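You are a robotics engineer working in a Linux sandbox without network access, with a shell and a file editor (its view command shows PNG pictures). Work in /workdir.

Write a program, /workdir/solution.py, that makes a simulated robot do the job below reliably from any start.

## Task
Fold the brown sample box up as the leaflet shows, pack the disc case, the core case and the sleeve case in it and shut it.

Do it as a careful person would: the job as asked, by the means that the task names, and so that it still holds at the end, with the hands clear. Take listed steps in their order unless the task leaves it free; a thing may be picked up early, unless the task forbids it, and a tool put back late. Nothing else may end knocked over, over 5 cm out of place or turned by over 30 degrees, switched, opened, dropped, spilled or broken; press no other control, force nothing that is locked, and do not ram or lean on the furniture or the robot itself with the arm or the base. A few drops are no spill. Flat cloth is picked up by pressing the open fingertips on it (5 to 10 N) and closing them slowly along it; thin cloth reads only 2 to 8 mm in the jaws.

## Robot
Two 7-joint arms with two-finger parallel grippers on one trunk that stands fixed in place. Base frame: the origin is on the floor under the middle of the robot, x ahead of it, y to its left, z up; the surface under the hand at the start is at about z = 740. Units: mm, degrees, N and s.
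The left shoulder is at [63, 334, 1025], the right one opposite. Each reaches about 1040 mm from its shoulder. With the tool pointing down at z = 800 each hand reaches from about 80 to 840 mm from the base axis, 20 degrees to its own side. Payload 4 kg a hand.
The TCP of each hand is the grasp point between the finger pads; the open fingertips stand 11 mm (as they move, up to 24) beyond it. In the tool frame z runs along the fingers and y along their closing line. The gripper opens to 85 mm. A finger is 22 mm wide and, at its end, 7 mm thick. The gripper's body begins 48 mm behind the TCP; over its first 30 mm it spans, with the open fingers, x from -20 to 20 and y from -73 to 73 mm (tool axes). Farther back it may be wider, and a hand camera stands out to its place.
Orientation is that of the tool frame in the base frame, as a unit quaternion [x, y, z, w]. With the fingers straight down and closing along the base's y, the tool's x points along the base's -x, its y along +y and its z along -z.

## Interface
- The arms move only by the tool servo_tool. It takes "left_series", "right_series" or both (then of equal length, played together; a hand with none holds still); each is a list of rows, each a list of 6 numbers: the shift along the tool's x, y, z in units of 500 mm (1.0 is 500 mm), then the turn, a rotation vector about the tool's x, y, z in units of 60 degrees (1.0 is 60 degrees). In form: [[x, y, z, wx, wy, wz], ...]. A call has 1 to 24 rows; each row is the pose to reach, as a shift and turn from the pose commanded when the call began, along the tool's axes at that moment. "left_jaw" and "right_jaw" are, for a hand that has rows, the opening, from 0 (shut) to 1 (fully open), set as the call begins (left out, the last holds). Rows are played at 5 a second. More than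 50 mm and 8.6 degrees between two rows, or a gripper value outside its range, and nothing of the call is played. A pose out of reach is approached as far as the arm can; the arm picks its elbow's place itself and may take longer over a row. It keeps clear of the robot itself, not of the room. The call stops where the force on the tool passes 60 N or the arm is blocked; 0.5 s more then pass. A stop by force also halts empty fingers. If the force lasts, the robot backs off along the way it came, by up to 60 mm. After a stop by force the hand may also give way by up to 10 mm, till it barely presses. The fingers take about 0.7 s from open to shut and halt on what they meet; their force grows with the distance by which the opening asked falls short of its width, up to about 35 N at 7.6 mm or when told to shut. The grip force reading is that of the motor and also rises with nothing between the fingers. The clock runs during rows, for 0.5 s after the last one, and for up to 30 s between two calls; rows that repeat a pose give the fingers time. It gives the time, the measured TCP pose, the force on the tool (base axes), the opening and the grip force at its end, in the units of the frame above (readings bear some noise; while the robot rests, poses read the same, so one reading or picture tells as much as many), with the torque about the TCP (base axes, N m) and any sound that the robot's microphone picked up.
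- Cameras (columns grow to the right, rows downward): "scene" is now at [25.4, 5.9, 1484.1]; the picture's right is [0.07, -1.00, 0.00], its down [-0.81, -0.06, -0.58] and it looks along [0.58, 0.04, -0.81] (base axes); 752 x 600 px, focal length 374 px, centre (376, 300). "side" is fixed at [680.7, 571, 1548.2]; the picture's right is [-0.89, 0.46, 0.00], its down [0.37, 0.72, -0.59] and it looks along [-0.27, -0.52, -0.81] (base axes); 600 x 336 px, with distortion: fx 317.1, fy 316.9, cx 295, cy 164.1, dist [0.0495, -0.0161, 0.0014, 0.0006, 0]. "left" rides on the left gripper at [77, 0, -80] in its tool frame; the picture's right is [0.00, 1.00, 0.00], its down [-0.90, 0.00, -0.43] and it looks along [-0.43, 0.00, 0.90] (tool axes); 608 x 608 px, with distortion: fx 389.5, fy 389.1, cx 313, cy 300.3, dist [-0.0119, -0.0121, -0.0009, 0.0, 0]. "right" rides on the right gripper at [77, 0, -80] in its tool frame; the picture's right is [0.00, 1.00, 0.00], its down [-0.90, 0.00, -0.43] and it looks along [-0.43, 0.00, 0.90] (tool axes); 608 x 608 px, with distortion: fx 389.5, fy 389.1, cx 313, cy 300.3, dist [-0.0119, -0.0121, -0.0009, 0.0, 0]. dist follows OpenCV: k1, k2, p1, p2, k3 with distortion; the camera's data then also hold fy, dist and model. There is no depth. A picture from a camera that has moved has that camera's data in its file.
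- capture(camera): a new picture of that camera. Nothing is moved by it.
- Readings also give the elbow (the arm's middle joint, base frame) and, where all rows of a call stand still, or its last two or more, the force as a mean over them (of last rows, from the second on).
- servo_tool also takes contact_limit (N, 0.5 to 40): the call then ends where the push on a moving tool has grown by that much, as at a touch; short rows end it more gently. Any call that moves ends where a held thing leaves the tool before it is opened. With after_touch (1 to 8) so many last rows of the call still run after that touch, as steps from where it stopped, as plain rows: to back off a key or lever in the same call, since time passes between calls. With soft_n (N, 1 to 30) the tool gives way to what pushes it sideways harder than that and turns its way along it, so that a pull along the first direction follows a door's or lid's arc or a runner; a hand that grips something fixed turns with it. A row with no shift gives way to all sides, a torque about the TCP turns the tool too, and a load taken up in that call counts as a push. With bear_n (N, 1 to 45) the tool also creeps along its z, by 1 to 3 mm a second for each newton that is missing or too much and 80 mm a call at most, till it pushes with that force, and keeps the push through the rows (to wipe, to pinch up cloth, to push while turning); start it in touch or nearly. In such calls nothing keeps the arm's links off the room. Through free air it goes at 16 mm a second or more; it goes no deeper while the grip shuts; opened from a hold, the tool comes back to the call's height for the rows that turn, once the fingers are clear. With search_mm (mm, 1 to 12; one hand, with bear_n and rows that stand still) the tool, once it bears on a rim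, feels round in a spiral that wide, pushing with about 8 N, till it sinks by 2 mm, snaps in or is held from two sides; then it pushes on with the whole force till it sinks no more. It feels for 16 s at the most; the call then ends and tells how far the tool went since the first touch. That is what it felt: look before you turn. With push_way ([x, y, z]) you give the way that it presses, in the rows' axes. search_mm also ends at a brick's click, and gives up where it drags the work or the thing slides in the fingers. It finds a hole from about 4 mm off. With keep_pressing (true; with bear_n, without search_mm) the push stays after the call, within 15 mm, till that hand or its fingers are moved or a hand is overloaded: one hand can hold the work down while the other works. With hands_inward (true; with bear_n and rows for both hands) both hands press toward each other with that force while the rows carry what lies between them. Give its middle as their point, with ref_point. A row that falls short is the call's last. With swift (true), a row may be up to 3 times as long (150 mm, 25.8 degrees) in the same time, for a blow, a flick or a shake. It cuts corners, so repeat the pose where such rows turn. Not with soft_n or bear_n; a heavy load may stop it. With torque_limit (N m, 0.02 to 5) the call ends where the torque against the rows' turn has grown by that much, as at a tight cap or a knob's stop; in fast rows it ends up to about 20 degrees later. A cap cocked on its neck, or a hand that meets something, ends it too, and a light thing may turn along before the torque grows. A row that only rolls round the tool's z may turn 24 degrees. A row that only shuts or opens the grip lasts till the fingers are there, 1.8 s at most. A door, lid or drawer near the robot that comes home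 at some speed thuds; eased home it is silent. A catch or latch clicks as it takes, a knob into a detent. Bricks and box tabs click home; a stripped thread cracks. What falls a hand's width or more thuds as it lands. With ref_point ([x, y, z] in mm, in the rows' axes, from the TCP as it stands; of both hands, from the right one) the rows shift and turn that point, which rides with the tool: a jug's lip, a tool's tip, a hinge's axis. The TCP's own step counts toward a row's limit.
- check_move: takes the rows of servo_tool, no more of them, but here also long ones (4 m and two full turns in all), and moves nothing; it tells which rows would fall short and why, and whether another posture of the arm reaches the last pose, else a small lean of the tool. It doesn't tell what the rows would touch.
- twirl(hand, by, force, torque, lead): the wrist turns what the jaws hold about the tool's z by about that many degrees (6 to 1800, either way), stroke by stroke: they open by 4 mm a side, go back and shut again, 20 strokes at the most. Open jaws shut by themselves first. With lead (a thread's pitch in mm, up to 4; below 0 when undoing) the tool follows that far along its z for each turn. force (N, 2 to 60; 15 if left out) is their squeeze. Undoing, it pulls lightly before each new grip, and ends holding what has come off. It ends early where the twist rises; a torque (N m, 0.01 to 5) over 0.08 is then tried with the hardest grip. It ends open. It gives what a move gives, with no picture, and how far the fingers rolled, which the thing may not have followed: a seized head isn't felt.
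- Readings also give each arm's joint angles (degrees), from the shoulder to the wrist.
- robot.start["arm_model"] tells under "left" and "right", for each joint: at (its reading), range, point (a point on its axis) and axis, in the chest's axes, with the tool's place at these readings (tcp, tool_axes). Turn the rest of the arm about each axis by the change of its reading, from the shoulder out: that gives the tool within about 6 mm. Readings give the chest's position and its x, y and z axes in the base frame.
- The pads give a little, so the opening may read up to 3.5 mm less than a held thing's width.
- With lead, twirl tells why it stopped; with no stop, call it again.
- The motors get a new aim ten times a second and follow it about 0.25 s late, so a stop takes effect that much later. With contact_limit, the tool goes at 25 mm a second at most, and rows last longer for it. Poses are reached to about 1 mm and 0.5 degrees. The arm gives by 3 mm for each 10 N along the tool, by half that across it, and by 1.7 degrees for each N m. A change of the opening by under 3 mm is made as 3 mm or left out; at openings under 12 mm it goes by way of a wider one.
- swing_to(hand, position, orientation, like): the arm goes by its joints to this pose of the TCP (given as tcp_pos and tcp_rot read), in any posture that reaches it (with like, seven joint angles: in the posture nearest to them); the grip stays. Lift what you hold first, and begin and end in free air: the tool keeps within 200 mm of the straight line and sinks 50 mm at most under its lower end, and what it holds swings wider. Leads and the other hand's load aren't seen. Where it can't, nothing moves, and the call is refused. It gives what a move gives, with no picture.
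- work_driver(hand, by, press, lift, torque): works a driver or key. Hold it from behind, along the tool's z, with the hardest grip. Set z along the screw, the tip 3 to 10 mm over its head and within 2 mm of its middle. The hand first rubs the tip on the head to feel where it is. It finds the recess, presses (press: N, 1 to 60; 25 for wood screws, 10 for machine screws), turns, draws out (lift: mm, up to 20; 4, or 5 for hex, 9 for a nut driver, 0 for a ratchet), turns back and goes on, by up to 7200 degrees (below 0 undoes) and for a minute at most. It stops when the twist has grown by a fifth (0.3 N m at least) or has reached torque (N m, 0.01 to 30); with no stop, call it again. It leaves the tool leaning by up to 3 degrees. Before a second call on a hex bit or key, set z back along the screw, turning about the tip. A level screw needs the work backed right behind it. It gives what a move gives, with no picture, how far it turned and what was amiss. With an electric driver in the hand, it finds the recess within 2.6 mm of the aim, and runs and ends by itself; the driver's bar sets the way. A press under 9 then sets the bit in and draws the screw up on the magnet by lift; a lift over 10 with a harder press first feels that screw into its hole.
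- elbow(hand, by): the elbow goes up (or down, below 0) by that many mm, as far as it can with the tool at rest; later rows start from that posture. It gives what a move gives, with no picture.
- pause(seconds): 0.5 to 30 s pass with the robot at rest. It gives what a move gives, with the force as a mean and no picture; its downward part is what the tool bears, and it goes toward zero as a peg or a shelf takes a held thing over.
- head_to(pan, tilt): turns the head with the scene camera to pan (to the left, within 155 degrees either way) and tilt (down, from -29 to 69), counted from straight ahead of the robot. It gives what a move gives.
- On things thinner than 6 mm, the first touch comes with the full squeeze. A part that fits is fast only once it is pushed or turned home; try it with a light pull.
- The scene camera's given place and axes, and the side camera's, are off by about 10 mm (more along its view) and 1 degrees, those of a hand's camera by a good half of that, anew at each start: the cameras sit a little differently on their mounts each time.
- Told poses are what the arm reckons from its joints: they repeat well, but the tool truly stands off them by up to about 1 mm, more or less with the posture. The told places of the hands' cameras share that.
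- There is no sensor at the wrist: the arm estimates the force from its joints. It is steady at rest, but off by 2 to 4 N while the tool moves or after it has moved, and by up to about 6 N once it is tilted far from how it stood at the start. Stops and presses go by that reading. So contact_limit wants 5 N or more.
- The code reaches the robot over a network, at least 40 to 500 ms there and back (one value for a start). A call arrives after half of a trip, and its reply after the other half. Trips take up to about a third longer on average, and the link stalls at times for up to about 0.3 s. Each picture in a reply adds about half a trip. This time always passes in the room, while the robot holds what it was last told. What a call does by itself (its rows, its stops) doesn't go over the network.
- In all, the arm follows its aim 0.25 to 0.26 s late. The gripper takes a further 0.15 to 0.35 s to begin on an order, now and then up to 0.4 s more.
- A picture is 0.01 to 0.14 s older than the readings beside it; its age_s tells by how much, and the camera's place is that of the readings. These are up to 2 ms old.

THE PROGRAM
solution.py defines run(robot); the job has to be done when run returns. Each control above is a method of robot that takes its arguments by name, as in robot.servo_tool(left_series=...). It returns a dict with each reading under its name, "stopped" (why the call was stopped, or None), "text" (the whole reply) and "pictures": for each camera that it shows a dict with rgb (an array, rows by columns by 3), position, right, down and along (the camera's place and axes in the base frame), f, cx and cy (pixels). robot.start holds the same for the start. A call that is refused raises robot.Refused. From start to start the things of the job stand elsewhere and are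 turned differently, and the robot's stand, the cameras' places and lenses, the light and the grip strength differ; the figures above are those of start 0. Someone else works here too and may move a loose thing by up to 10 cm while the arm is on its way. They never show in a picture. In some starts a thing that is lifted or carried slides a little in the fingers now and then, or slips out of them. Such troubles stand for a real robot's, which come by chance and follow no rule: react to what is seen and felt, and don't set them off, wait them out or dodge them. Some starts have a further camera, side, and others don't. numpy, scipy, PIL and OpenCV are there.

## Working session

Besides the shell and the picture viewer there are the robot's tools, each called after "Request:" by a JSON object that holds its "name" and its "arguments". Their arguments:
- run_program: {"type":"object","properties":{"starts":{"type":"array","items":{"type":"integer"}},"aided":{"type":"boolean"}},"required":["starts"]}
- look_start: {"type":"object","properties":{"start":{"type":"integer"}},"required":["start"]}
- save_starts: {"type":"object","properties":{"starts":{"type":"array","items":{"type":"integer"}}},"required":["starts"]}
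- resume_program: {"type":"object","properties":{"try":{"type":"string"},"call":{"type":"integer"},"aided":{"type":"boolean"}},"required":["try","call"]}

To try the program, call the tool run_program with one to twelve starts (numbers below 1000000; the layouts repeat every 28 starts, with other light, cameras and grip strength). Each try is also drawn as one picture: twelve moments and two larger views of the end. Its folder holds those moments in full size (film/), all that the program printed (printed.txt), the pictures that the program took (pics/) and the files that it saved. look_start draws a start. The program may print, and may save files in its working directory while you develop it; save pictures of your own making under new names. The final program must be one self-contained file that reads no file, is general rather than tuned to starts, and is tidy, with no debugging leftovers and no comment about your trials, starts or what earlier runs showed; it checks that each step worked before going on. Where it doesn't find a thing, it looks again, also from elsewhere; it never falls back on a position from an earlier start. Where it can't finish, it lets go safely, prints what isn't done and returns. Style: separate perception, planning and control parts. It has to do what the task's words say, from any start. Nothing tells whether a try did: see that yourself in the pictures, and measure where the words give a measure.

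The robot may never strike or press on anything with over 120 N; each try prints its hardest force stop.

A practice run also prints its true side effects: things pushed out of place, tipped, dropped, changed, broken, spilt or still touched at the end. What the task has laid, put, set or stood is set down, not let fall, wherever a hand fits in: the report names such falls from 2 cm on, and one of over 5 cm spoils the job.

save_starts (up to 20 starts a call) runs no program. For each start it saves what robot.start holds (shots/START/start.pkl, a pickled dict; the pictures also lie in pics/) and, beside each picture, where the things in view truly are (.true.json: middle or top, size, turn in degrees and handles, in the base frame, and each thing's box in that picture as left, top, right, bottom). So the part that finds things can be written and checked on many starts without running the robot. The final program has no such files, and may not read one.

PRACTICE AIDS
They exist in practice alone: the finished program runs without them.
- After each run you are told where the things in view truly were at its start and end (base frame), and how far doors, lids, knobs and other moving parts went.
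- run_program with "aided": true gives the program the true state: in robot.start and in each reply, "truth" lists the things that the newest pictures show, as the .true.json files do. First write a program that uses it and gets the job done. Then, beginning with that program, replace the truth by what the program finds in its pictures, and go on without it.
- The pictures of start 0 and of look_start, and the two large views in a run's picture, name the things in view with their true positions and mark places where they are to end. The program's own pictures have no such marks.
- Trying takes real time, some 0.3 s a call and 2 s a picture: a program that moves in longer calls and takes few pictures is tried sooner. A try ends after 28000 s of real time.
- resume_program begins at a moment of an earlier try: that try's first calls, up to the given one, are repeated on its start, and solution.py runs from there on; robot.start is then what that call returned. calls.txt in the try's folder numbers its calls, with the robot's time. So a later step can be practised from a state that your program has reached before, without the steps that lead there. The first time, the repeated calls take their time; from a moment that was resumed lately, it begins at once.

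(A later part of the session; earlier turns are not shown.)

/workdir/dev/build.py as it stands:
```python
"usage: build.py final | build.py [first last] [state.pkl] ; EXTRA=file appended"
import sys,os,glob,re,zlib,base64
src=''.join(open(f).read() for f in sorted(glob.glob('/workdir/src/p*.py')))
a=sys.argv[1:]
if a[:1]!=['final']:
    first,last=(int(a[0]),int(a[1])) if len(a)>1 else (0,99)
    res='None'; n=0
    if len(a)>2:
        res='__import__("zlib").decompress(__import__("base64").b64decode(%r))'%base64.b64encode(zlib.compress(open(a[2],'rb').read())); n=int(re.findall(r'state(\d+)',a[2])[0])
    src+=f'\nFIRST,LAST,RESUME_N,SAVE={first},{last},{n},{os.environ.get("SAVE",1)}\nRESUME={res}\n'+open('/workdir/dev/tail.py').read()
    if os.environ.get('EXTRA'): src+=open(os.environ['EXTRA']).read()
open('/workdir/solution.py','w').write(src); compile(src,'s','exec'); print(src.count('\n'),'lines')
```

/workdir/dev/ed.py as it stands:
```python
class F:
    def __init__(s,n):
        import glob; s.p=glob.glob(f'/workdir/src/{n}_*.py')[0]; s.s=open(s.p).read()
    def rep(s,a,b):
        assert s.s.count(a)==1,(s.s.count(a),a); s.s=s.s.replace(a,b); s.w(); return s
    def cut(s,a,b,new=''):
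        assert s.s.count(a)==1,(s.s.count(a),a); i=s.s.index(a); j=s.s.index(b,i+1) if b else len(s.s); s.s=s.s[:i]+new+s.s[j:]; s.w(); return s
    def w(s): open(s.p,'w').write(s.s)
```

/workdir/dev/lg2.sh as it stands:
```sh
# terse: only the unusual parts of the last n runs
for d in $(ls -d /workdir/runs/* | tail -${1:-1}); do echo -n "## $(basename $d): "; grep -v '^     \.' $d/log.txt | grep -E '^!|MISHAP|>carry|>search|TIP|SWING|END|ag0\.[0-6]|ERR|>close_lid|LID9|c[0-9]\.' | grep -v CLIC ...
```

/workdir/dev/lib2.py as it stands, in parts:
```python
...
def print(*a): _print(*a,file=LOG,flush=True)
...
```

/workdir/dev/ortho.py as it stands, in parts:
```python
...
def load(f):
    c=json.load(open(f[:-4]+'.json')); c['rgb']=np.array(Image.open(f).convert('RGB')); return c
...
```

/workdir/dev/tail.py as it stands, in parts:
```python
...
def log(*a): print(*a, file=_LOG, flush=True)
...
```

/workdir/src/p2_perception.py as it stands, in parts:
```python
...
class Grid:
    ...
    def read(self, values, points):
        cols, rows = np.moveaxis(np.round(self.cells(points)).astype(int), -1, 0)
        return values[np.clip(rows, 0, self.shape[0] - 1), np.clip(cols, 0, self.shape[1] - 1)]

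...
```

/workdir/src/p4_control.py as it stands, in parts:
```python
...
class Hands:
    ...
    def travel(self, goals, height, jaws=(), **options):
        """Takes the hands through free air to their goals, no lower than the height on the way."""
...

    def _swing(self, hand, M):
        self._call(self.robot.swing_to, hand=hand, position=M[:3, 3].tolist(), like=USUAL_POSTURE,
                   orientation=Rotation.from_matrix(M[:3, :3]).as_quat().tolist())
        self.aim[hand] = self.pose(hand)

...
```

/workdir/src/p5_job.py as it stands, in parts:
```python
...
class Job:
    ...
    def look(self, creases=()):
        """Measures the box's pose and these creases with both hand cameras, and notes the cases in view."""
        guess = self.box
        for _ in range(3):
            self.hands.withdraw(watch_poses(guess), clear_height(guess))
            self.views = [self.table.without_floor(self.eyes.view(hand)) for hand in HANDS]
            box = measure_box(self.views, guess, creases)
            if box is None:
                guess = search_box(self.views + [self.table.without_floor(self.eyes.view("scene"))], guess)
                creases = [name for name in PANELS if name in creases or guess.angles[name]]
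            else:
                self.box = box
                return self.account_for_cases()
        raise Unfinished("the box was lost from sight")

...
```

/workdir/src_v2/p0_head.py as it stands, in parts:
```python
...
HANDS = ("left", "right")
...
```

Request:
{"name": "run_program", "arguments": {"starts": [2024,2017,2021,2025,2026,2027,2028,2029,2030], "aided": false}}

```text
start 2024: the program ran to its end; ended at 738 s after 301 calls; force stops 0; side effects: none; picture: runs/061_start2024/film.png
truly, at the start (base frame, mm): brown sample box middle [439.0, -11.0, 741.0], turned -112.0 degrees; disc case middle [413.0, 205.0, 750.0], turned -142.0 degrees; brown sample box inside top [441.0, -12.0, 743.0], turned -112.0 degrees; core case middle [747.0, 169.0, 750.0], turned 98.0 degrees; sleeve case middle [467.0, -248.0, 750.0], turned 66.0 degrees; brown sample box right lid wing middle [547.0, -176.0, 741.0], turned to 0.0 degrees (shut 90.0, open 0.0); brown sample box right back ear middle [469.0, -155.0, 741.0], turned to 0.0 degrees (shut 90.0, open 0.0); brown sample box right side middle [393.0, -124.0, 741.0], turned to 0.0 degrees (shut 90.0, open 0.0); brown sample box lid middle [587.0, -71.0, 741.0], turned to -0.0 degrees (shut 90.0, open 0.0); brown sample box back wall middle [516.0, -42.0, 741.0], turned to -0.0 degrees (shut 90.0, open 0.0); brown sample box lid flap middle [654.0, -99.0, 741.0], turned to 0.0 degrees (shut 90.0, open 0.0); brown sample box left front ear middle [408.0, 133.0, 741.0], turned to -0.0 degrees (shut 90.0, open 0.0); brown sample box left side middle [486.0, 102.0, 741.0], turned to 0.0 degrees (shut 90.0, open 0.0); brown sample box right front ear middle [316.0, -92.0, 741.0],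 turned to -0.0 degrees (shut 90.0, open 0.0); brown sample box left back ear middle [561.0, 71.0, 741.0], turned to 0.0 degrees (shut 90.0, open 0.0); brown sample box front wall middle [363.0, 20.0, 741.0], turned to -0.0 degrees (shut 90.0, open 0.0)
truly, at the end (base frame, mm): brown sample box middle [466.0, 55.0, 741.0], turned 180.0 degrees; disc case middle [521.0, 50.0, 753.0], turned 180.0 degrees; brown sample box inside top [466.0, 54.0, 743.0], turned 180.0 degrees; core case middle [468.0, 51.0, 753.0], turned 180.0 degrees; sleeve case middle [414.0, 50.0, 753.0], turned 0.0 degrees
truly, parts that move: brown sample box right lid wing turns from 90 (shut) to 0 (open) degrees: 0 at the start, 0 to 172 on the way, 97.3 at the end; brown sample box right back ear turns from 90 (shut) to 0 (open) degrees: 0 at the start, -25.8 to 158.4 on the way, 89.6 at the end; brown sample box right side turns from 90 (shut) to 0 (open) degrees: 0 at the start, 0 to 145.2 on the way, 88.5 at the end; brown sample box lid turns from 90 (shut) to 0 (open) degrees: -0 at the start, -0.1 to 94.8 on the way, 94.8 at the end; brown sample box back wall turns from 90 (shut) to 0 (open) degrees: -0 at the start, -0.2 to 90.6 on the way, 87.5 at the end; brown sample box lid flap turns from 90 (shut) to 0 (open) degrees: 0 at the start, 0 to 103.2 on the way, 84.8 at the end; brown sample box left front ear turns from 90 (shut) to 0 (open) degrees: -0 at the start, -22.7 to 159.8 on the way, 89.5 at the end; brown sample box left side turns from 90 (shut) to 0 (open) degrees: 0 at the start, 0 to 144 on the way, 89.4 at the end
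The box is folded, packed and shut.

start 2017: the program ran to its end; ended at 682 s after 275 calls; force stops 0; side effects: none; picture: runs/061_start2017/film.png
truly, at the start (base frame, mm): brown sample box middle [428.0, -18.0, 741.0], turned -81.0 degrees; disc case middle [665.0, 195.0, 750.0], turned 33.0 degrees; brown sample box inside top [430.0, -18.0, 743.0], turned -81.0 degrees; core case middle [500.0, 371.0, 750.0], turned 167.0 degrees; sleeve case middle [469.0, -322.0, 750.0], turned 177.0 degrees; brown sample box right back ear middle [528.0, -125.0, 741.0], turned to 0.0 degrees (shut 90.0, open 0.0); brown sample box right side middle [448.0, -139.0, 741.0], turned to 0.0 degrees (shut 90.0, open 0.0); brown sample box right lid wing middle [606.0, -102.0, 741.0], turned to 0.0 degrees (shut 90.0, open 0.0); brown sample box back wall middle [509.0, -5.0, 741.0], turned to -0.0 degrees (shut 90.0, open 0.0); brown sample box right front ear middle [365.0, -152.0, 741.0], turned to 0.0 degrees (shut 90.0, open 0.0); brown sample box lid middle [585.0, 8.0, 741.0], turned to -0.0 degrees (shut 90.0, open 0.0); brown sample box left back ear middle [489.0, 115.0, 741.0], turned to 0.0 degrees (shut 90.0, open 0.0); brown sample box front wall middle [347.0, -32.0, 741.0], turned to -0.0 degrees (shut 90.0, open 0.0); brown sample box lid flap middle [657.0, 20.0, 741.0], turned to 0.0 degrees (shut 90.0, open 0.0); brown sample box left lid wing middle [569.0, 119.0, 741.0], turned to 0.0 degrees (shut 90.0, open 0.0); brown sample box wall top middle [323.0, -35.0, 741.0], turned to -0.0 degrees (shut 90.0, open 0.0)
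truly, at the end (base frame, mm): brown sample box middle [456.0, 58.0, 741.0], turned -180.0 degrees; disc case middle [512.0, 54.0, 753.0], turned 0.0 degrees; brown sample box inside top [456.0, 56.0, 743.0], turned -180.0 degrees; core case middle [457.0, 53.0, 753.0], turned -179.0 degrees; sleeve case middle [402.0, 53.0, 753.0], turned 180.0 degrees
truly, parts that move: brown sample box right back ear turns from 90 (shut) to 0 (open) degrees: 0 at the start, -24 to 160.2 on the way, 89.7 at the end; brown sample box right side turns from 90 (shut) to 0 (open) degrees: 0 at the start, 0 to 144.5 on the way, 88.4 at the end; brown sample box right lid wing turns from 90 (shut) to 0 (open) degrees: 0 at the start, 0 to 172 on the way, 97.2 at the end; brown sample box back wall turns from 90 (shut) to 0 (open) degrees: -0 at the start, -0.4 to 90.6 on the way, 87.9 at the end; brown sample box right front ear turns from 90 (shut) to 0 (open) degrees: 0 at the start, -24 to 157.1 on the way, 89.5 at the end; brown sample box lid turns from 90 (shut) to 0 (open) degrees: -0 at the start, -0.1 to 93.6 on the way, 93.6 at the end; brown sample box left back ear turns from 90 (shut) to 0 (open) degrees: 0 at the start, -18 to 159.5 on the way, 89.3 at the end; brown sample box front wall turns from 90 (shut) to 0 (open) degrees: -0 at the start, -0.1 to 90.6 on the way, 89.4 at the end
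The box is folded, packed and shut.

start 2021: the program ran to its end; ended at 656 s after 278 calls; force stops 0; side effects: none; picture: runs/061_start2021/film.png
truly, at the start (base frame, mm): brown sample box middle [525.0, -67.0, 741.0], turned 108.0 degrees; disc case middle [463.0, 170.0, 750.0], turned -53.0 degrees; brown sample box inside top [524.0, -67.0, 743.0], turned 108.0 degrees; core case middle [558.0, 272.0, 750.0], turned -78.0 degrees; sleeve case middle [490.0, -305.0, 750.0], turned -168.0 degrees; brown sample box left back ear middle [485.0, -208.0, 741.0], turned to 0.0 degrees (shut 90.0, open 0.0); brown sample box left lid wing middle [406.0, -223.0, 741.0], turned to 0.0 degrees (shut 90.0, open 0.0); brown sample box left side middle [563.0, -183.0, 741.0], turned to 0.0 degrees (shut 90.0, open 0.0); brown sample box back wall middle [447.0, -92.0, 741.0], turned to -0.0 degrees (shut 90.0, open 0.0); brown sample box lid middle [374.0, -116.0, 741.0], turned to 0.0 degrees (shut 90.0, open 0.0); brown sample box left front ear middle [643.0, -156.0, 741.0], turned to -0.0 degrees (shut 90.0, open 0.0); brown sample box lid flap middle [305.0, -138.0, 741.0], turned to 0.0 degrees (shut 90.0, open 0.0); brown sample box front wall middle [603.0, -41.0, 741.0], turned to -0.0 degrees (shut 90.0, open 0.0); brown sample box right side middle [487.0, 50.0, 741.0], turned to 0.0 degrees (shut 90.0, open 0.0); brown sample box wall top middle [626.0, -34.0, 741.0], turned to -0.0 degrees (shut 90.0, open 0.0); brown sample box right back ear middle [410.0, 24.0, 741.0], turned to 0.0 degrees (shut 90.0, open 0.0)
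truly, at the end (base frame, mm): brown sample box middle [466.0, 59.0, 741.0], turned 180.0 degrees; disc case middle [523.0, 55.0, 753.0], turned 0.0 degrees; brown sample box inside top [466.0, 58.0, 743.0], turned 180.0 degrees; core case middle [467.0, 54.0, 753.0], turned 0.0 degrees; sleeve case middle [411.0, 54.0, 753.0], turned 180.0 degrees
truly, parts that move: brown sample box left back ear turns from 90 (shut) to 0 (open) degrees: 0 at the start, -21 to 157.9 on the way, 89.3 at the end; brown sample box left lid wing turns from 90 (shut) to 0 (open) degrees: 0 at the start, 0 to 172 on the way, 96.2 at the end; brown sample box left side turns from 90 (shut) to 0 (open) degrees: 0 at the start, 0 to 143.4 on the way, 89.4 at the end; brown sample box back wall turns from 90 (shut) to 0 (open) degrees: -0 at the start, -0.5 to 90.6 on the way, 87.5 at the end; brown sample box lid turns from 90 (shut) to 0 (open) degrees: 0 at the start, 0 to 94.8 on the way, 94.8 at the end; brown sample box left front ear turns from 90 (shut) to 0 (open) degrees: -0 at the start, -21 to 156.5 on the way, 89.5 at the end; brown sample box lid flap turns from 90 (shut) to 0 (open) degrees: 0 at the start, 0 to 101.6 on the way, 84.8 at the end; brown sample box front wall turns from 90 (shut) to 0 (open) degrees: -0 at the start, -0.1 to 90.6 on the way, 89.4 at the end
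The box is folded, packed and shut.

start 2025: the program ran to its end; ended at 666 s after 268 calls; force stops 0; side effects: none; picture: runs/061_start2025/film.png
truly, at the start (base frame, mm): brown sample box middle [380.0, 91.0, 741.0], turned 16.0 degrees; disc case middle [594.0, 401.0, 750.0], turned -85.0 degrees; brown sample box inside top [380.0, 92.0, 743.0], turned 16.0 degrees; core case middle [586.0, 303.0, 750.0], turned 92.0 degrees; sleeve case middle [295.0, -181.0, 750.0], turned -115.0 degrees; brown sample box wall top middle [410.0, -11.0, 741.0], turned to -0.0 degrees (shut 90.0, open 0.0); brown sample box inner wall middle [417.0, -34.0, 741.0], turned to 0.0 degrees (shut 90.0, open 0.0); brown sample box front wall middle [403.0, 12.0, 741.0], turned to -0.0 degrees (shut 90.0, open 0.0); brown sample box left front ear middle [287.0, -24.0, 741.0], turned to -0.0 degrees (shut 90.0, open 0.0); brown sample box left side middle [263.0, 56.0, 741.0], turned to 0.0 degrees (shut 90.0, open 0.0); brown sample box right front ear middle [521.0, 45.0, 741.0], turned to -0.0 degrees (shut 90.0, open 0.0); brown sample box right side middle [497.0, 125.0, 741.0], turned to 0.0 degrees (shut 90.0, open 0.0); brown sample box back wall middle [357.0, 170.0, 741.0], turned to -0.0 degrees (shut 90.0, open 0.0); brown sample box left back ear middle [240.0, 134.0, 741.0], turned to 0.0 degrees (shut 90.0, open 0.0); brown sample box right lid wing middle [442.0, 278.0, 741.0], turned to 0.0 degrees (shut 90.0, open 0.0); brown sample box right back ear middle [474.0, 203.0, 741.0], turned to 0.0 degrees (shut 90.0, open 0.0)
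truly, at the end (base frame, mm): brown sample box middle [429.0, 56.0, 741.0], turned 180.0 degrees; disc case middle [487.0, 51.0, 753.0], turned 180.0 degrees; brown sample box inside top [429.0, 54.0, 743.0], turned 180.0 degrees; core case middle [429.0, 51.0, 753.0], turned -1.0 degrees; sleeve case middle [378.0, 51.0, 753.0], turned -1.0 degrees
truly, parts that move: brown sample box wall top turns from 90 (shut) to 0 (open) degrees: -0 at the start, -0 to 90.1 on the way, 79.4 at the end; brown sample box inner wall turns from 90 (shut) to 0 (open) degrees: 0 at the start, 0 to 136.3 on the way, 99.5 at the end; brown sample box front wall turns from 90 (shut) to 0 (open) degrees: -0 at the start, -0.1 to 90.7 on the way, 89.4 at the end; brown sample box left front ear turns from 90 (shut) to 0 (open) degrees: -0 at the start, -17.6 to 157.6 on the way, 89.5 at the end; brown sample box left side turns from 90 (shut) to 0 (open) degrees: 0 at the start, 0 to 142.2 on the way, 89.3 at the end; brown sample box right front ear turns from 90 (shut) to 0 (open) degrees: -0 at the start, -20.1 to 157.3 on the way, 89.5 at the end; brown sample box right side turns from 90 (shut) to 0 (open) degrees: 0 at the start, 0 to 143.1 on the way, 88.4 at the end; brown sample box back wall turns from 90 (shut) to 0 (open) degrees: -0 at the start, -0.3 to 90.6 on the way, 88.1 at the end
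The box is folded, packed and shut.

start 2026: the program ran to its end; ended at 646 s after 265 calls; force stops 0; side effects: none; picture: runs/061_start2026/film.png
truly, at the start (base frame, mm): brown sample box middle [545.0, -13.0, 741.0], turned 162.0 degrees; disc case middle [323.0, 278.0, 750.0], turned -64.0 degrees; brown sample box inside top [545.0, -15.0, 743.0], turned 162.0 degrees; core case middle [466.0, 282.0, 750.0], turned -138.0 degrees; sleeve case middle [387.0, -336.0, 750.0], turned -22.0 degrees; brown sample box lid middle [497.0, -165.0, 741.0], turned to -0.0 degrees (shut 90.0, open 0.0); brown sample box lid flap middle [475.0, -234.0, 741.0], turned to 0.0 degrees (shut 90.0, open 0.0); brown sample box back wall middle [520.0, -91.0, 741.0], turned to -0.0 degrees (shut 90.0, open 0.0); brown sample box left lid wing middle [603.0, -201.0, 741.0], turned to 0.0 degrees (shut 90.0, open 0.0); brown sample box right lid wing middle [389.0, -133.0, 741.0], turned to 0.0 degrees (shut 90.0, open 0.0); brown sample box left back ear middle [637.0, -128.0, 741.0], turned to 0.0 degrees (shut 90.0, open 0.0); brown sample box right back ear middle [404.0, -54.0, 741.0], turned to 0.0 degrees (shut 90.0, open 0.0); brown sample box left side middle [662.0, -50.0, 741.0], turned to 0.0 degrees (shut 90.0, open 0.0); brown sample box right side middle [429.0, 24.0, 741.0], turned to 0.0 degrees (shut 90.0, open 0.0); brown sample box right front ear middle [454.0, 104.0, 741.0], turned to -0.0 degrees (shut 90.0, open 0.0); brown sample box inner wall middle [584.0, 111.0, 741.0], turned to 0.0 degrees (shut 90.0, open 0.0)
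truly, at the end (base frame, mm): brown sample box middle [431.0, 54.0, 741.0], turned 180.0 degrees; disc case middle [486.0, 49.0, 753.0], turned 0.0 degrees; brown sample box inside top [431.0, 52.0, 743.0], turned 180.0 degrees; core case middle [431.0, 50.0, 753.0], turned 179.0 degrees; sleeve case middle [376.0, 51.0, 753.0], turned 0.0 degrees
truly, parts that move: brown sample box lid turns from 90 (shut) to 0 (open) degrees: -0 at the start, -0.1 to 94.8 on the way, 94.8 at the end; brown sample box lid flap turns from 90 (shut) to 0 (open) degrees: 0 at the start, 0 to 102.4 on the way, 84.6 at the end; brown sample box back wall turns from 90 (shut) to 0 (open) degrees: -0 at the start, -0.4 to 90.6 on the way, 87.5 at the end; brown sample box left lid wing turns from 90 (shut) to 0 (open) degrees: 0 at the start, 0 to 172 on the way, 96 at the end; brown sample box right lid wing turns from 90 (shut) to 0 (open) degrees: 0 at the start, 0 to 172 on the way, 96.9 at the end; brown sample box left back ear turns from 90 (shut) to 0 (open) degrees: 0 at the start, -19.5 to 159.3 on the way, 89.3 at the end; brown sample box right back ear turns from 90 (shut) to 0 (open) degrees: 0 at the start, -24.6 to 160.7 on the way, 89.7 at the end; brown sample box left side turns from 90 (shut) to 0 (open) degrees: 0 at the start, 0 to 142.9 on the way, 89.4 at the end
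The box is folded, packed and shut.

start 2027: the program ran to its end; ended at 689 s after 291 calls; force stops 0; side effects: none; picture: runs/061_start2027/film.png
truly, at the start (base frame, mm): brown sample box middle [391.0, -90.0, 741.0], turned -66.0 degrees; disc case middle [337.0, 262.0, 750.0], turned -118.0 degrees; brown sample box inside top [393.0, -90.0, 743.0], turned -66.0 degrees; core case middle [449.0, 159.0, 750.0], turned -56.0 degrees; sleeve case middle [539.0, -279.0, 750.0], turned 180.0 degrees; brown sample box left lid wing middle [493.0, 78.0, 741.0], turned to 0.0 degrees (shut 90.0, open 0.0); brown sample box right side middle [441.0, -202.0, 741.0], turned to 0.0 degrees (shut 90.0, open 0.0); brown sample box left back ear middle [416.0, 54.0, 741.0], turned to 0.0 degrees (shut 90.0, open 0.0); brown sample box right back ear middle [516.0, -168.0, 741.0], turned to 0.0 degrees (shut 90.0, open 0.0); brown sample box right front ear middle [365.0, -236.0, 741.0], turned to -0.0 degrees (shut 90.0, open 0.0); brown sample box lid flap middle [603.0, 4.0, 741.0], turned to 0.0 degrees (shut 90.0, open 0.0); brown sample box lid middle [537.0, -25.0, 741.0], turned to -0.0 degrees (shut 90.0, open 0.0); brown sample box right lid wing middle [585.0, -126.0, 741.0], turned to 0.0 degrees (shut 90.0, open 0.0); brown sample box back wall middle [466.0, -57.0, 741.0], turned to -0.0 degrees (shut 90.0, open 0.0); brown sample box left side middle [341.0, 21.0, 741.0], turned to 0.0 degrees (shut 90.0, open 0.0); leaflet middle [768.0, -230.0, 873.0], turned -96.0 degrees
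truly, at the end (base frame, mm): brown sample box middle [427.0, 56.0, 741.0], turned 180.0 degrees; disc case middle [483.0, 50.0, 753.0], turned -180.0 degrees; brown sample box inside top [427.0, 54.0, 743.0], turned 180.0 degrees; core case middle [427.0, 51.0, 753.0], turned 0.0 degrees; sleeve case middle [371.0, 51.0, 753.0], turned 180.0 degrees
truly, parts that move: brown sample box left lid wing turns from 90 (shut) to 0 (open) degrees: 0 at the start, 0 to 172 on the way, 96.4 at the end; brown sample box right side turns from 90 (shut) to 0 (open) degrees: 0 at the start, 0 to 144.7 on the way, 89 at the end; brown sample box left back ear turns from 90 (shut) to 0 (open) degrees: 0 at the start, -18.6 to 159.7 on the way, 89.3 at the end; brown sample box right back ear turns from 90 (shut) to 0 (open) degrees: 0 at the start, -24.5 to 160.1 on the way, 89.3 at the end; brown sample box right front ear turns from 90 (shut) to 0 (open) degrees: -0 at the start, -24.5 to 157.2 on the way, 89.5 at the end; brown sample box lid flap turns from 90 (shut) to 0 (open) degrees: 0 at the start, 0 to 99.2 on the way, 84.9 at the end; brown sample box lid turns from 90 (shut) to 0 (open) degrees: -0 at the start, -0.6 to 94.6 on the way, 94.6 at the end; brown sample box right lid wing turns from 90 (shut) to 0 (open) degrees: 0 at the start, 0 to 172 on the way, 97.3 at the end
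The box is folded, packed and shut.

start 2028: the program ran to its end; ended at 701 s after 293 calls; force stops 0; side effects: none; picture: runs/061_start2028/film.png
truly, at the start (base frame, mm): brown sample box middle [381.0, 12.0, 741.0], turned -101.0 degrees; disc case middle [398.0, 224.0, 750.0], turned 161.0 degrees; brown sample box inside top [383.0, 12.0, 743.0], turned -101.0 degrees; core case middle [584.0, 184.0, 750.0], turned -156.0 degrees; sleeve case middle [372.0, -225.0, 750.0], turned 47.0 degrees; brown sample box left back ear middle [485.0, 116.0, 741.0], turned to 0.0 degrees (shut 90.0, open 0.0); brown sample box left lid wing middle [562.0, 91.0, 741.0], turned to 0.0 degrees (shut 90.0, open 0.0); brown sample box left side middle [405.0, 132.0, 741.0], turned to 0.0 degrees (shut 90.0, open 0.0); brown sample box right back ear middle [438.0, -123.0, 741.0], turned to 0.0 degrees (shut 90.0, open 0.0); brown sample box right lid wing middle [518.0, -129.0, 741.0], turned to 0.0 degrees (shut 90.0, open 0.0); brown sample box right side middle [358.0, -107.0, 741.0], turned to 0.0 degrees (shut 90.0, open 0.0); brown sample box back wall middle [462.0, -4.0, 741.0], turned to -0.0 degrees (shut 90.0, open 0.0); brown sample box left front ear middle [323.0, 148.0, 741.0], turned to -0.0 degrees (shut 90.0, open 0.0); brown sample box lid middle [538.0, -19.0, 741.0], turned to -0.0 degrees (shut 90.0, open 0.0); brown sample box right front ear middle [275.0, -91.0, 741.0], turned to -0.0 degrees (shut 90.0, open 0.0); brown sample box lid flap middle [609.0, -33.0, 741.0], turned to 0.0 degrees (shut 90.0, open 0.0)
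truly, at the end (base frame, mm): brown sample box middle [412.0, 60.0, 741.0], turned 180.0 degrees; disc case middle [468.0, 55.0, 753.0], turned 180.0 degrees; brown sample box inside top [412.0, 58.0, 743.0], turned 180.0 degrees; core case middle [413.0, 55.0, 753.0], turned 180.0 degrees; sleeve case middle [358.0, 55.0, 753.0], turned -1.0 degrees
truly, parts that move: brown sample box left back ear turns from 90 (shut) to 0 (open) degrees: 0 at the start, -24.1 to 158.9 on the way, 89.3 at the end; brown sample box left lid wing turns from 90 (shut) to 0 (open) degrees: 0 at the start, 0 to 172 on the way, 96.2 at the end; brown sample box left side turns from 90 (shut) to 0 (open) degrees: 0 at the start, 0 to 144.5 on the way, 89.4 at the end; brown sample box right back ear turns from 90 (shut) to 0 (open) degrees: 0 at the start, -20.3 to 163.2 on the way, 89.8 at the end; brown sample box right lid wing turns from 90 (shut) to 0 (open) degrees: 0 at the start, 0 to 172 on the way, 97.3 at the end; brown sample box right side turns from 90 (shut) to 0 (open) degrees: 0 at the start, 0 to 143.1 on the way, 89.5 at the end; brown sample box back wall turns from 90 (shut) to 0 (open) degrees: -0 at the start, -0.4 to 90.6 on the way, 87.7 at the end; brown sample box left front ear turns from 90 (shut) to 0 (open) degrees: -0 at the start, -24.1 to 155.7 on the way, 89.5 at the end
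The box is folded, packed and shut.

start 2029: the program ran to its end; ended at 627 s after 280 calls; force stops 0; side effects: none; picture: runs/061_start2029/film.png
truly, at the start (base frame, mm): brown sample box middle [612.0, -66.0, 741.0], turned 31.0 degrees; disc case middle [378.0, 100.0, 750.0], turned 156.0 degrees; brown sample box inside top [611.0, -65.0, 743.0], turned 31.0 degrees; core case middle [435.0, 258.0, 750.0], turned -59.0 degrees; sleeve case middle [423.0, -277.0, 750.0], turned -140.0 degrees; brown sample box left front ear middle [551.0, -201.0, 741.0], turned to -0.0 degrees (shut 90.0, open 0.0); brown sample box left side middle [507.0, -129.0, 741.0], turned to 0.0 degrees (shut 90.0, open 0.0); brown sample box lid flap middle [492.0, 133.0, 741.0], turned to 0.0 degrees (shut 90.0, open 0.0); brown sample box lid middle [529.0, 70.0, 741.0], turned to -0.0 degrees (shut 90.0, open 0.0); brown sample box right lid wing middle [624.0, 130.0, 741.0], turned to 0.0 degrees (shut 90.0, open 0.0); brown sample box left back ear middle [465.0, -59.0, 741.0], turned to 0.0 degrees (shut 90.0, open 0.0); brown sample box front wall middle [654.0, -136.0, 741.0], turned to -0.0 degrees (shut 90.0, open 0.0); brown sample box wall top middle [666.0, -157.0, 741.0], turned to -0.0 degrees (shut 90.0, open 0.0); brown sample box inner wall middle [679.0, -177.0, 741.0], turned to 0.0 degrees (shut 90.0, open 0.0); brown sample box left lid wing middle [432.0, 15.0, 741.0], turned to 0.0 degrees (shut 90.0, open 0.0); brown sample box back wall middle [569.0, 4.0, 741.0], turned to -0.0 degrees (shut 90.0, open 0.0)
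truly, at the end (base frame, mm): brown sample box middle [477.0, 57.0, 741.0], turned 180.0 degrees; disc case middle [533.0, 53.0, 753.0], turned -180.0 degrees; brown sample box inside top [477.0, 56.0, 743.0], turned 180.0 degrees; core case middle [479.0, 53.0, 753.0], turned 0.0 degrees; sleeve case middle [421.0, 53.0, 753.0], turned 180.0 degrees
truly, parts that move: brown sample box left front ear turns from 90 (shut) to 0 (open) degrees: -0 at the start, -25.4 to 156.6 on the way, 89.5 at the end; brown sample box left side turns from 90 (shut) to 0 (open) degrees: 0 at the start, 0 to 145 on the way, 89.5 at the end; brown sample box lid flap turns from 90 (shut) to 0 (open) degrees: 0 at the start, 0 to 105.5 on the way, 84.7 at the end; brown sample box lid turns from 90 (shut) to 0 (open) degrees: -0 at the start, -2.9 to 94.9 on the way, 94.9 at the end; brown sample box right lid wing turns from 90 (shut) to 0 (open) degrees: 0 at the start, 0 to 172 on the way, 96.4 at the end; brown sample box left back ear turns from 90 (shut) to 0 (open) degrees: 0 at the start, -25.3 to 159.9 on the way, 89.3 at the end; brown sample box front wall turns from 90 (shut) to 0 (open) degrees: -0 at the start, -0.1 to 90.8 on the way, 89.4 at the end; brown sample box wall top turns from 90 (shut) to 0 (open) degrees: -0 at the start, -0 to 82.4 on the way, 78.2 at the end
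The box is folded, packed and shut.

start 2030: the program ran to its end; ended at 578 s after 335 calls; force stops 0; side effects: none; picture: runs/061_start2030/film.png
truly, at the start (base frame, mm): brown sample box middle [521.0, 19.0, 741.0], turned 33.0 degrees; disc case middle [362.0, 279.0, 750.0], turned -28.0 degrees; brown sample box inside top [520.0, 20.0, 743.0], turned 33.0 degrees; core case middle [514.0, 343.0, 750.0], turned -85.0 degrees; sleeve case middle [299.0, -123.0, 750.0], turned 10.0 degrees; brown sample box left side middle [419.0, -48.0, 741.0], turned to 0.0 degrees (shut 90.0, open 0.0); brown sample box left front ear middle [465.0, -118.0, 741.0], turned to -0.0 degrees (shut 90.0, open 0.0); brown sample box lid flap middle [394.0, 213.0, 741.0], turned to 0.0 degrees (shut 90.0, open 0.0); brown sample box front wall middle [566.0, -50.0, 741.0], turned to -0.0 degrees (shut 90.0, open 0.0); brown sample box left back ear middle [375.0, 21.0, 741.0], turned to 0.0 degrees (shut 90.0, open 0.0); brown sample box wall top middle [579.0, -70.0, 741.0], turned to -0.0 degrees (shut 90.0, open 0.0); brown sample box right lid wing middle [527.0, 216.0, 741.0], turned to 0.0 degrees (shut 90.0, open 0.0); brown sample box inner wall middle [592.0, -89.0, 741.0], turned to 0.0 degrees (shut 90.0, open 0.0); brown sample box back wall middle [476.0, 88.0, 741.0], turned to -0.0 degrees (shut 90.0, open 0.0); brown sample box lid middle [434.0, 152.0, 741.0], turned to -0.0 degrees (shut 90.0, open 0.0); brown sample box left lid wing middle [339.0, 93.0, 741.0], turned to 0.0 degrees (shut 90.0, open 0.0)
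truly, at the end (base frame, mm): brown sample box middle [424.0, 56.0, 741.0], turned 178.0 degrees; disc case middle [364.0, 335.0, 750.0], turned -28.0 degrees; brown sample box inside top [424.0, 55.0, 743.0], turned 178.0 degrees; core case middle [514.0, 343.0, 750.0], turned -85.0 degrees; sleeve case middle [365.0, -288.0, 750.0], turned 11.0 degrees
truly, parts that move: brown sample box left side turns from 90 (shut) to 0 (open) degrees: 0 at the start, 0 to 145.1 on the way, 80.1 at the end; brown sample box left front ear turns from 90 (shut) to 0 (open) degrees: -0 at the start, -25.6 to 155.9 on the way, 80.6 at the end; brown sample box lid flap turns from 90 (shut) to 0 (open) degrees: 0 at the start, 0 to 0 on the way, -0 at the end; brown sample box front wall turns from 90 (shut) to 0 (open) degrees: -0 at the start, -0.1 to 60.1 on the way, 32.6 at the end; brown sample box left back ear turns from 90 (shut) to 0 (open) degrees: 0 at the start, -25.6 to 159.8 on the way, 82.7 at the end; brown sample box wall top turns from 90 (shut) to 0 (open) degrees: -0 at the start, -0 to 12.9 on the way, 2.8 at the end; brown sample box right lid wing turns from 90 (shut) to 0 (open) degrees: 0 at the start, 0 to 0.1 on the way, 0.1 at the end; brown sample box inner wall turns from 90 (shut) to 0 (open) degrees: 0 at the start, 0 to 133.4 on the way, 68.8 at the end
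Stopped, because left hand out of reach, approached as far as the arm can: row 1 (row 1: joint 1 at its end (1 is at the shoulder); short by 5.0 mm and 1.0 degrees). Not done: closing the front wall; creasing the wings and the flap; raising the back wall; packing the disc case; packing the core case; packing the sleeve case; shutting the lid.
```

```bash
cd /workdir && bash dev/lg2.sh 9
```

```text
## 061_start2017: l c0.2; disc l74; core l74; !220 travel/set_down stop 12 (left): HTL; MISHAP 220 carry ; L227 BW40 LID9 c[477 199]; core l74; sleeve r74; L256 BW41 LID9 s[402 52]; >close_lid; L274 BW89 LID91 FL89; END n=275 t=682 r662;  looks=17
## 061_start2021: disc l44; core l44; r c0.2; L205 BW17 LID9; disc l74; L229 BW43 LID9 d[522 53]; core l74; sleeve r74; >close_lid; L277 BW88 LID91 FL89; END n=278 t=656 r628;  looks=18
## 061_start2024: disc l44; MISHAP 18 carry the disc case is not between the fingers; sleeve r44; l c0.2; disc l74; !219 travel/set_down stop 9 (left): HTL; MISHAP 219 carry ; disc l74; core l44; core l74; sleeve r74; >close_lid; L300 BW87 LID91 FL89; END n=301 t=738 r659;  looks=20
## 061_start2025: sleeve l44; r c0.5; disc l74; core l74; sleeve l74; >close_lid; L267 BW90 LID91 FL89; END n=268 t=666 r643;  looks=17
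## 061_start2026: core l44; l c0.0; !122 close_front/action stop 3 (left): HTL; disc l74; core l74; sleeve r74; >close_lid; L264 BW88 LID91 FL89; END n=265 t=646 r626;  looks=17
## 061_start2027: disc l44; core l44; l c0.3; disc l74; core l74; MISHAP 236 carry the core case is not between the fingers; core l74; sleeve r74; >close_lid; L290 BW87 LID91 FL89; END n=291 t=688 r624;  looks=19
## 061_start2028: disc l44; core l74 c0.5; sleeve r44; l c0.2; >r:LW c1.5,0.0,0.0; disc l74; core l74; sleeve r74; >close_lid; L292 box[410 60]-180 BW89 LID91 FL89; END n=293 t=701 r642;  looks=19
## 061_start2029: disc l44; core l44; r c0.4; disc l74; core l74; sleeve r74; >close_lid; L279 BW89 LID91 FL89; END n=280 t=627 r631;  looks=18
## 061_start2030: disc l44; !30 travel/find_grip left OOR: row 7( joint 1 at its end;  short by 23.0 mm and 4.0 degrees; !35 travel/find_grip left OOR: row 1( joint 1 at its end;  short by 23.0 mm and 4.0 degrees; !40 travel/find_grip left OOR: row 1( joint 1 at its end;  short by 22.0 mm and 4.0 degrees; MISHAP 40 find_grip ; !50 travel/find_grip left OOR: row 7( joint 1 at its end;  short by 25.0 mm and 0.0 degrees; !55 travel/find_grip left OOR: row 1( joint 1 at its end;  short by 24.0 mm and 0.0 degrees; !60 travel/find_grip left OOR: row 1( joint 1 at its end;  short by 23.0 mm and 1.0 degrees; MISHAP 60 find_grip ; sleeve r44; r c0.4; !112 travel/approach left OOR: row 21( joint 1 at its end;  short by 8.0 mm and 1.0 degrees; !117 travel/approach left OOR: row 1( joint 1 at its end;  short by 8.0 mm and 1.0 degrees); !122 travel/approach left OOR: row 1( joint 1 at its end;  short by 7.0 mm and 1.0 degrees); MISHAP 122 fold_panel ; !124 let_go/until left OOR: row 1( joint 1 at its end;  short by 5.0 mm and 0.0 degrees); !129 let_go/until left OOR: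 row 1( joint 1 at its end;  short by 7.0 mm and 0.0 degrees); !134 let_go/until left OOR: row 1( joint 1 at its end;  short by 7.0 mm and 1.0 degrees); !142 travel/approach left OOR: row 21( joint 1 at its end;  short by 6.0 mm and 3.0 degrees; !147 travel/approach left OOR: row 1( joint 1 at its end;  short by 5.0 mm and 3.0 degrees); !152 travel/approach left OOR: row 1( joint 1 at its end;  short by 6.0 mm and 3.0 degrees); MISHAP 152 fold_panel ;  looks=16
```

```bash
cd /workdir; d=runs/061_start2030; grep '^     \.' $d/log.txt | awk '$5=="l"' | sed 's/  */ /g; s/\[ /[/g' | awk '{s=$0; sub(/.* q /,"",s); print $2, $4, s}' | awk '$1<70 || ($1>100 && $1<143)' | cut -c1-70 | awk 'NR%2==1' | head -32; python3 - <<'E'
import pickle
d=pickle.load(open('/workdir/shots/100/start.pkl','rb'))
for h in ('left','right'): print(h,d['arm_model'][h]['range'])
print(d['arm_model']['left']['axis'][:2],d['arm_model']['left']['point'][:4], d['arm_model']['left']['at'])
E
grep -h -m1 'MISHAP' runs/061_start2030/log.txt; grep -c SWING runs/061_start2030/log.txt; sed -n 1,3p $d/calls.txt | cut -c1-150
```

```text
1 travel/withdraw [83 -10 108 98 10 79 22]
5 travel/survey [132 -44 99 102 22 58 46]
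11 travel/survey [146 -39 106 90 38 80 -43]
16 travel/carry [152 -31 136 133 43 31 -113]
18 grip/carry [161 -37 148 134 56 23 -125]
21 set_down/carry [146 -35 141 134 53 27 -112]
23 grip/set_down [150 -37 146 134 58 24 -116]
25 travel/withdraw [145 -41 104 89 40 81 -44]
35 travel/find_grip [176 -53 94 99 54 81 -44]
41 let_go/until [175 -52 95 100 54 80 -44]
45 travel/withdraw [145 -47 96 89 46 87 -50]
55 travel/find_grip [175 -53 95 100 54 80 -96]
61 let_go/until [175 -53 95 100 54 80 -97]
65 travel/withdraw [145 -56 83 89 56 96 -58]
101 travel/slide [110 -6 148 97 3 78 12]
112 travel/approach [175 -78 93 66 55 103 -64]
122 travel/approach [175 -77 95 66 54 102 -64]
124 let_go/until [175 -76 95 65 54 103 -63]
134 let_go/until [176 -76 96 64 53 103 -63]
142 travel/approach [175 -56 92 123 61 70 50]
left [[-175.0, 175.0], [-126.0, 126.0], [-175.0, 175.0], [2.0, 145.0], [-175.0, 175.0], [-117.0, 117.0], [-175.0, 175.0]]
right [[-175.0, 175.0], [-126.0, 126.0], [-175.0, 175.0], [2.0, 145.0], [-175.0, 175.0], [-117.0, 117.0], [-175.0, 175.0]]
[[0.0, 0.0, -1.0], [-0.3577, 0.9338, 0.0]] [[60.0, 330.0, -128.4], [58.1, 335.0, 0.0], [148.9, 376.6, 185.2], [239.6, 406.9, 372.8]] [-20.96, 28.29, -49.13, 91.89, 22.41, 70.18, 147.46]
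   MISHAP 40 find_grip 
0
1 5.4 s servo_tool
2 6.8 s servo_tool
3 8.0 s head_to
```

```bash
cd /workdir && python3 - <<'E'
import glob,re,numpy as np
np.set_printoptions(precision=0,suppress=True,linewidth=170)
W={'l':[],'r':[]};A={'l':[],'r':[]}
for d in sorted(glob.glob('runs/05[3-5]_*')+glob.glob('runs/06*')):
    try: L=open(d+'/log.txt').read().splitlines()
    except: continue
    w={'l':[],'r':[]};a={'l':[],'r':[]}
    for l in L:
        if l.startswith('     .'):
            p=l.split(); q=list(map(int,re.search(r' q \[(.*)\]',l)[1].split()))
            a[p[4]].append(q)
            if 'withdraw' in p[3]: w[p[4]].append(q)
    for h in 'lr':
        x=np.array(w[h]); y=np.array(a[h])
        if len(x)==0: continue
        if x[:,1].min()<-5 or abs(x[:,0]).max()>90 or abs(x[:,2]).max()>110 or abs(y[:,[0,2,4]]).max()>160: print(d[5:],h,'wd q2min',x[:,1].min(),'q1,q3,q5 max',abs(x[:,[0,2,4]]).max(0),'n',(x[:,1]<0).sum(),'/',len(x),'all',abs(y[:,[0,2,4]]).max(0))
        else: W[h]+=w[h];A[h]+=a[h]
for h in 'lr': print(h,len(W[h]),np.percentile(W[h],[0,5,50,95,100],axis=0).T.tolist()[:6])
E
```

```text
061_start2030 l wd q2min -58 q1,q3,q5 max [159 136  56] n 19 / 19 all [176 152  82]
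l 565 [[-72.0, -29.799999999999997, 21.0, 41.799999999999955, 60.0], [2.0, 6.0, 17.0, 26.0, 88.0], [-108.0, -26.0, 3.0, 31.0, 48.0], [72.0, 84.0, 96.0, 105.0, 111.0], [-16.0, -10.0, -1.0, 8.0, 88.0], [60.0, 64.0, 68.0, 78.0, 108.0]]
r 585 [[-72.0, -33.19999999999999, 31.0, 58.0, 76.0], [-1.0, 6.0, 19.0, 25.0, 54.0], [-100.0, -21.0, 15.0, 48.0, 70.0], [66.0, 85.0, 96.0, 104.0, 107.0], [-144.0, -18.0, -5.0, 7.0, 30.0], [-106.0, 65.0, 69.0, 78.0, 80.0]]
```

```bash
cd /workdir && python3 - <<'E'
exec(open('/workdir/dev/ed.py').read())
f=F('p4')
f.rep('''        for _ in range(3):
            try:
                self.travel(goals, height, dict.fromkeys(HANDS, 0))
                awkward = [hand for hand in HANDS if self.angles(hand)[5] < -20]
''','''        for tries_left in (2, 1, 0):
            try:
                self.travel(goals, height, dict.fromkeys(HANDS, 0))
                awkward = [hand for hand in HANDS if tries_left and self._bent_back(hand)]
''')
f.rep('''    def _swing(self, hand, M):''','''    def _bent_back(self, hand):
        """Whether shoulder or wrist has passed over into its mirrored posture, where joints soon reach their ends."""
        angles = self.angles(hand)
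        return abs(angles[0]) > 100 or angles[1] < -6 or angles[5] < -20

    def _swing(self, hand, M):''')
E
python3 dev/build.py
```

```text
1946 lines
```

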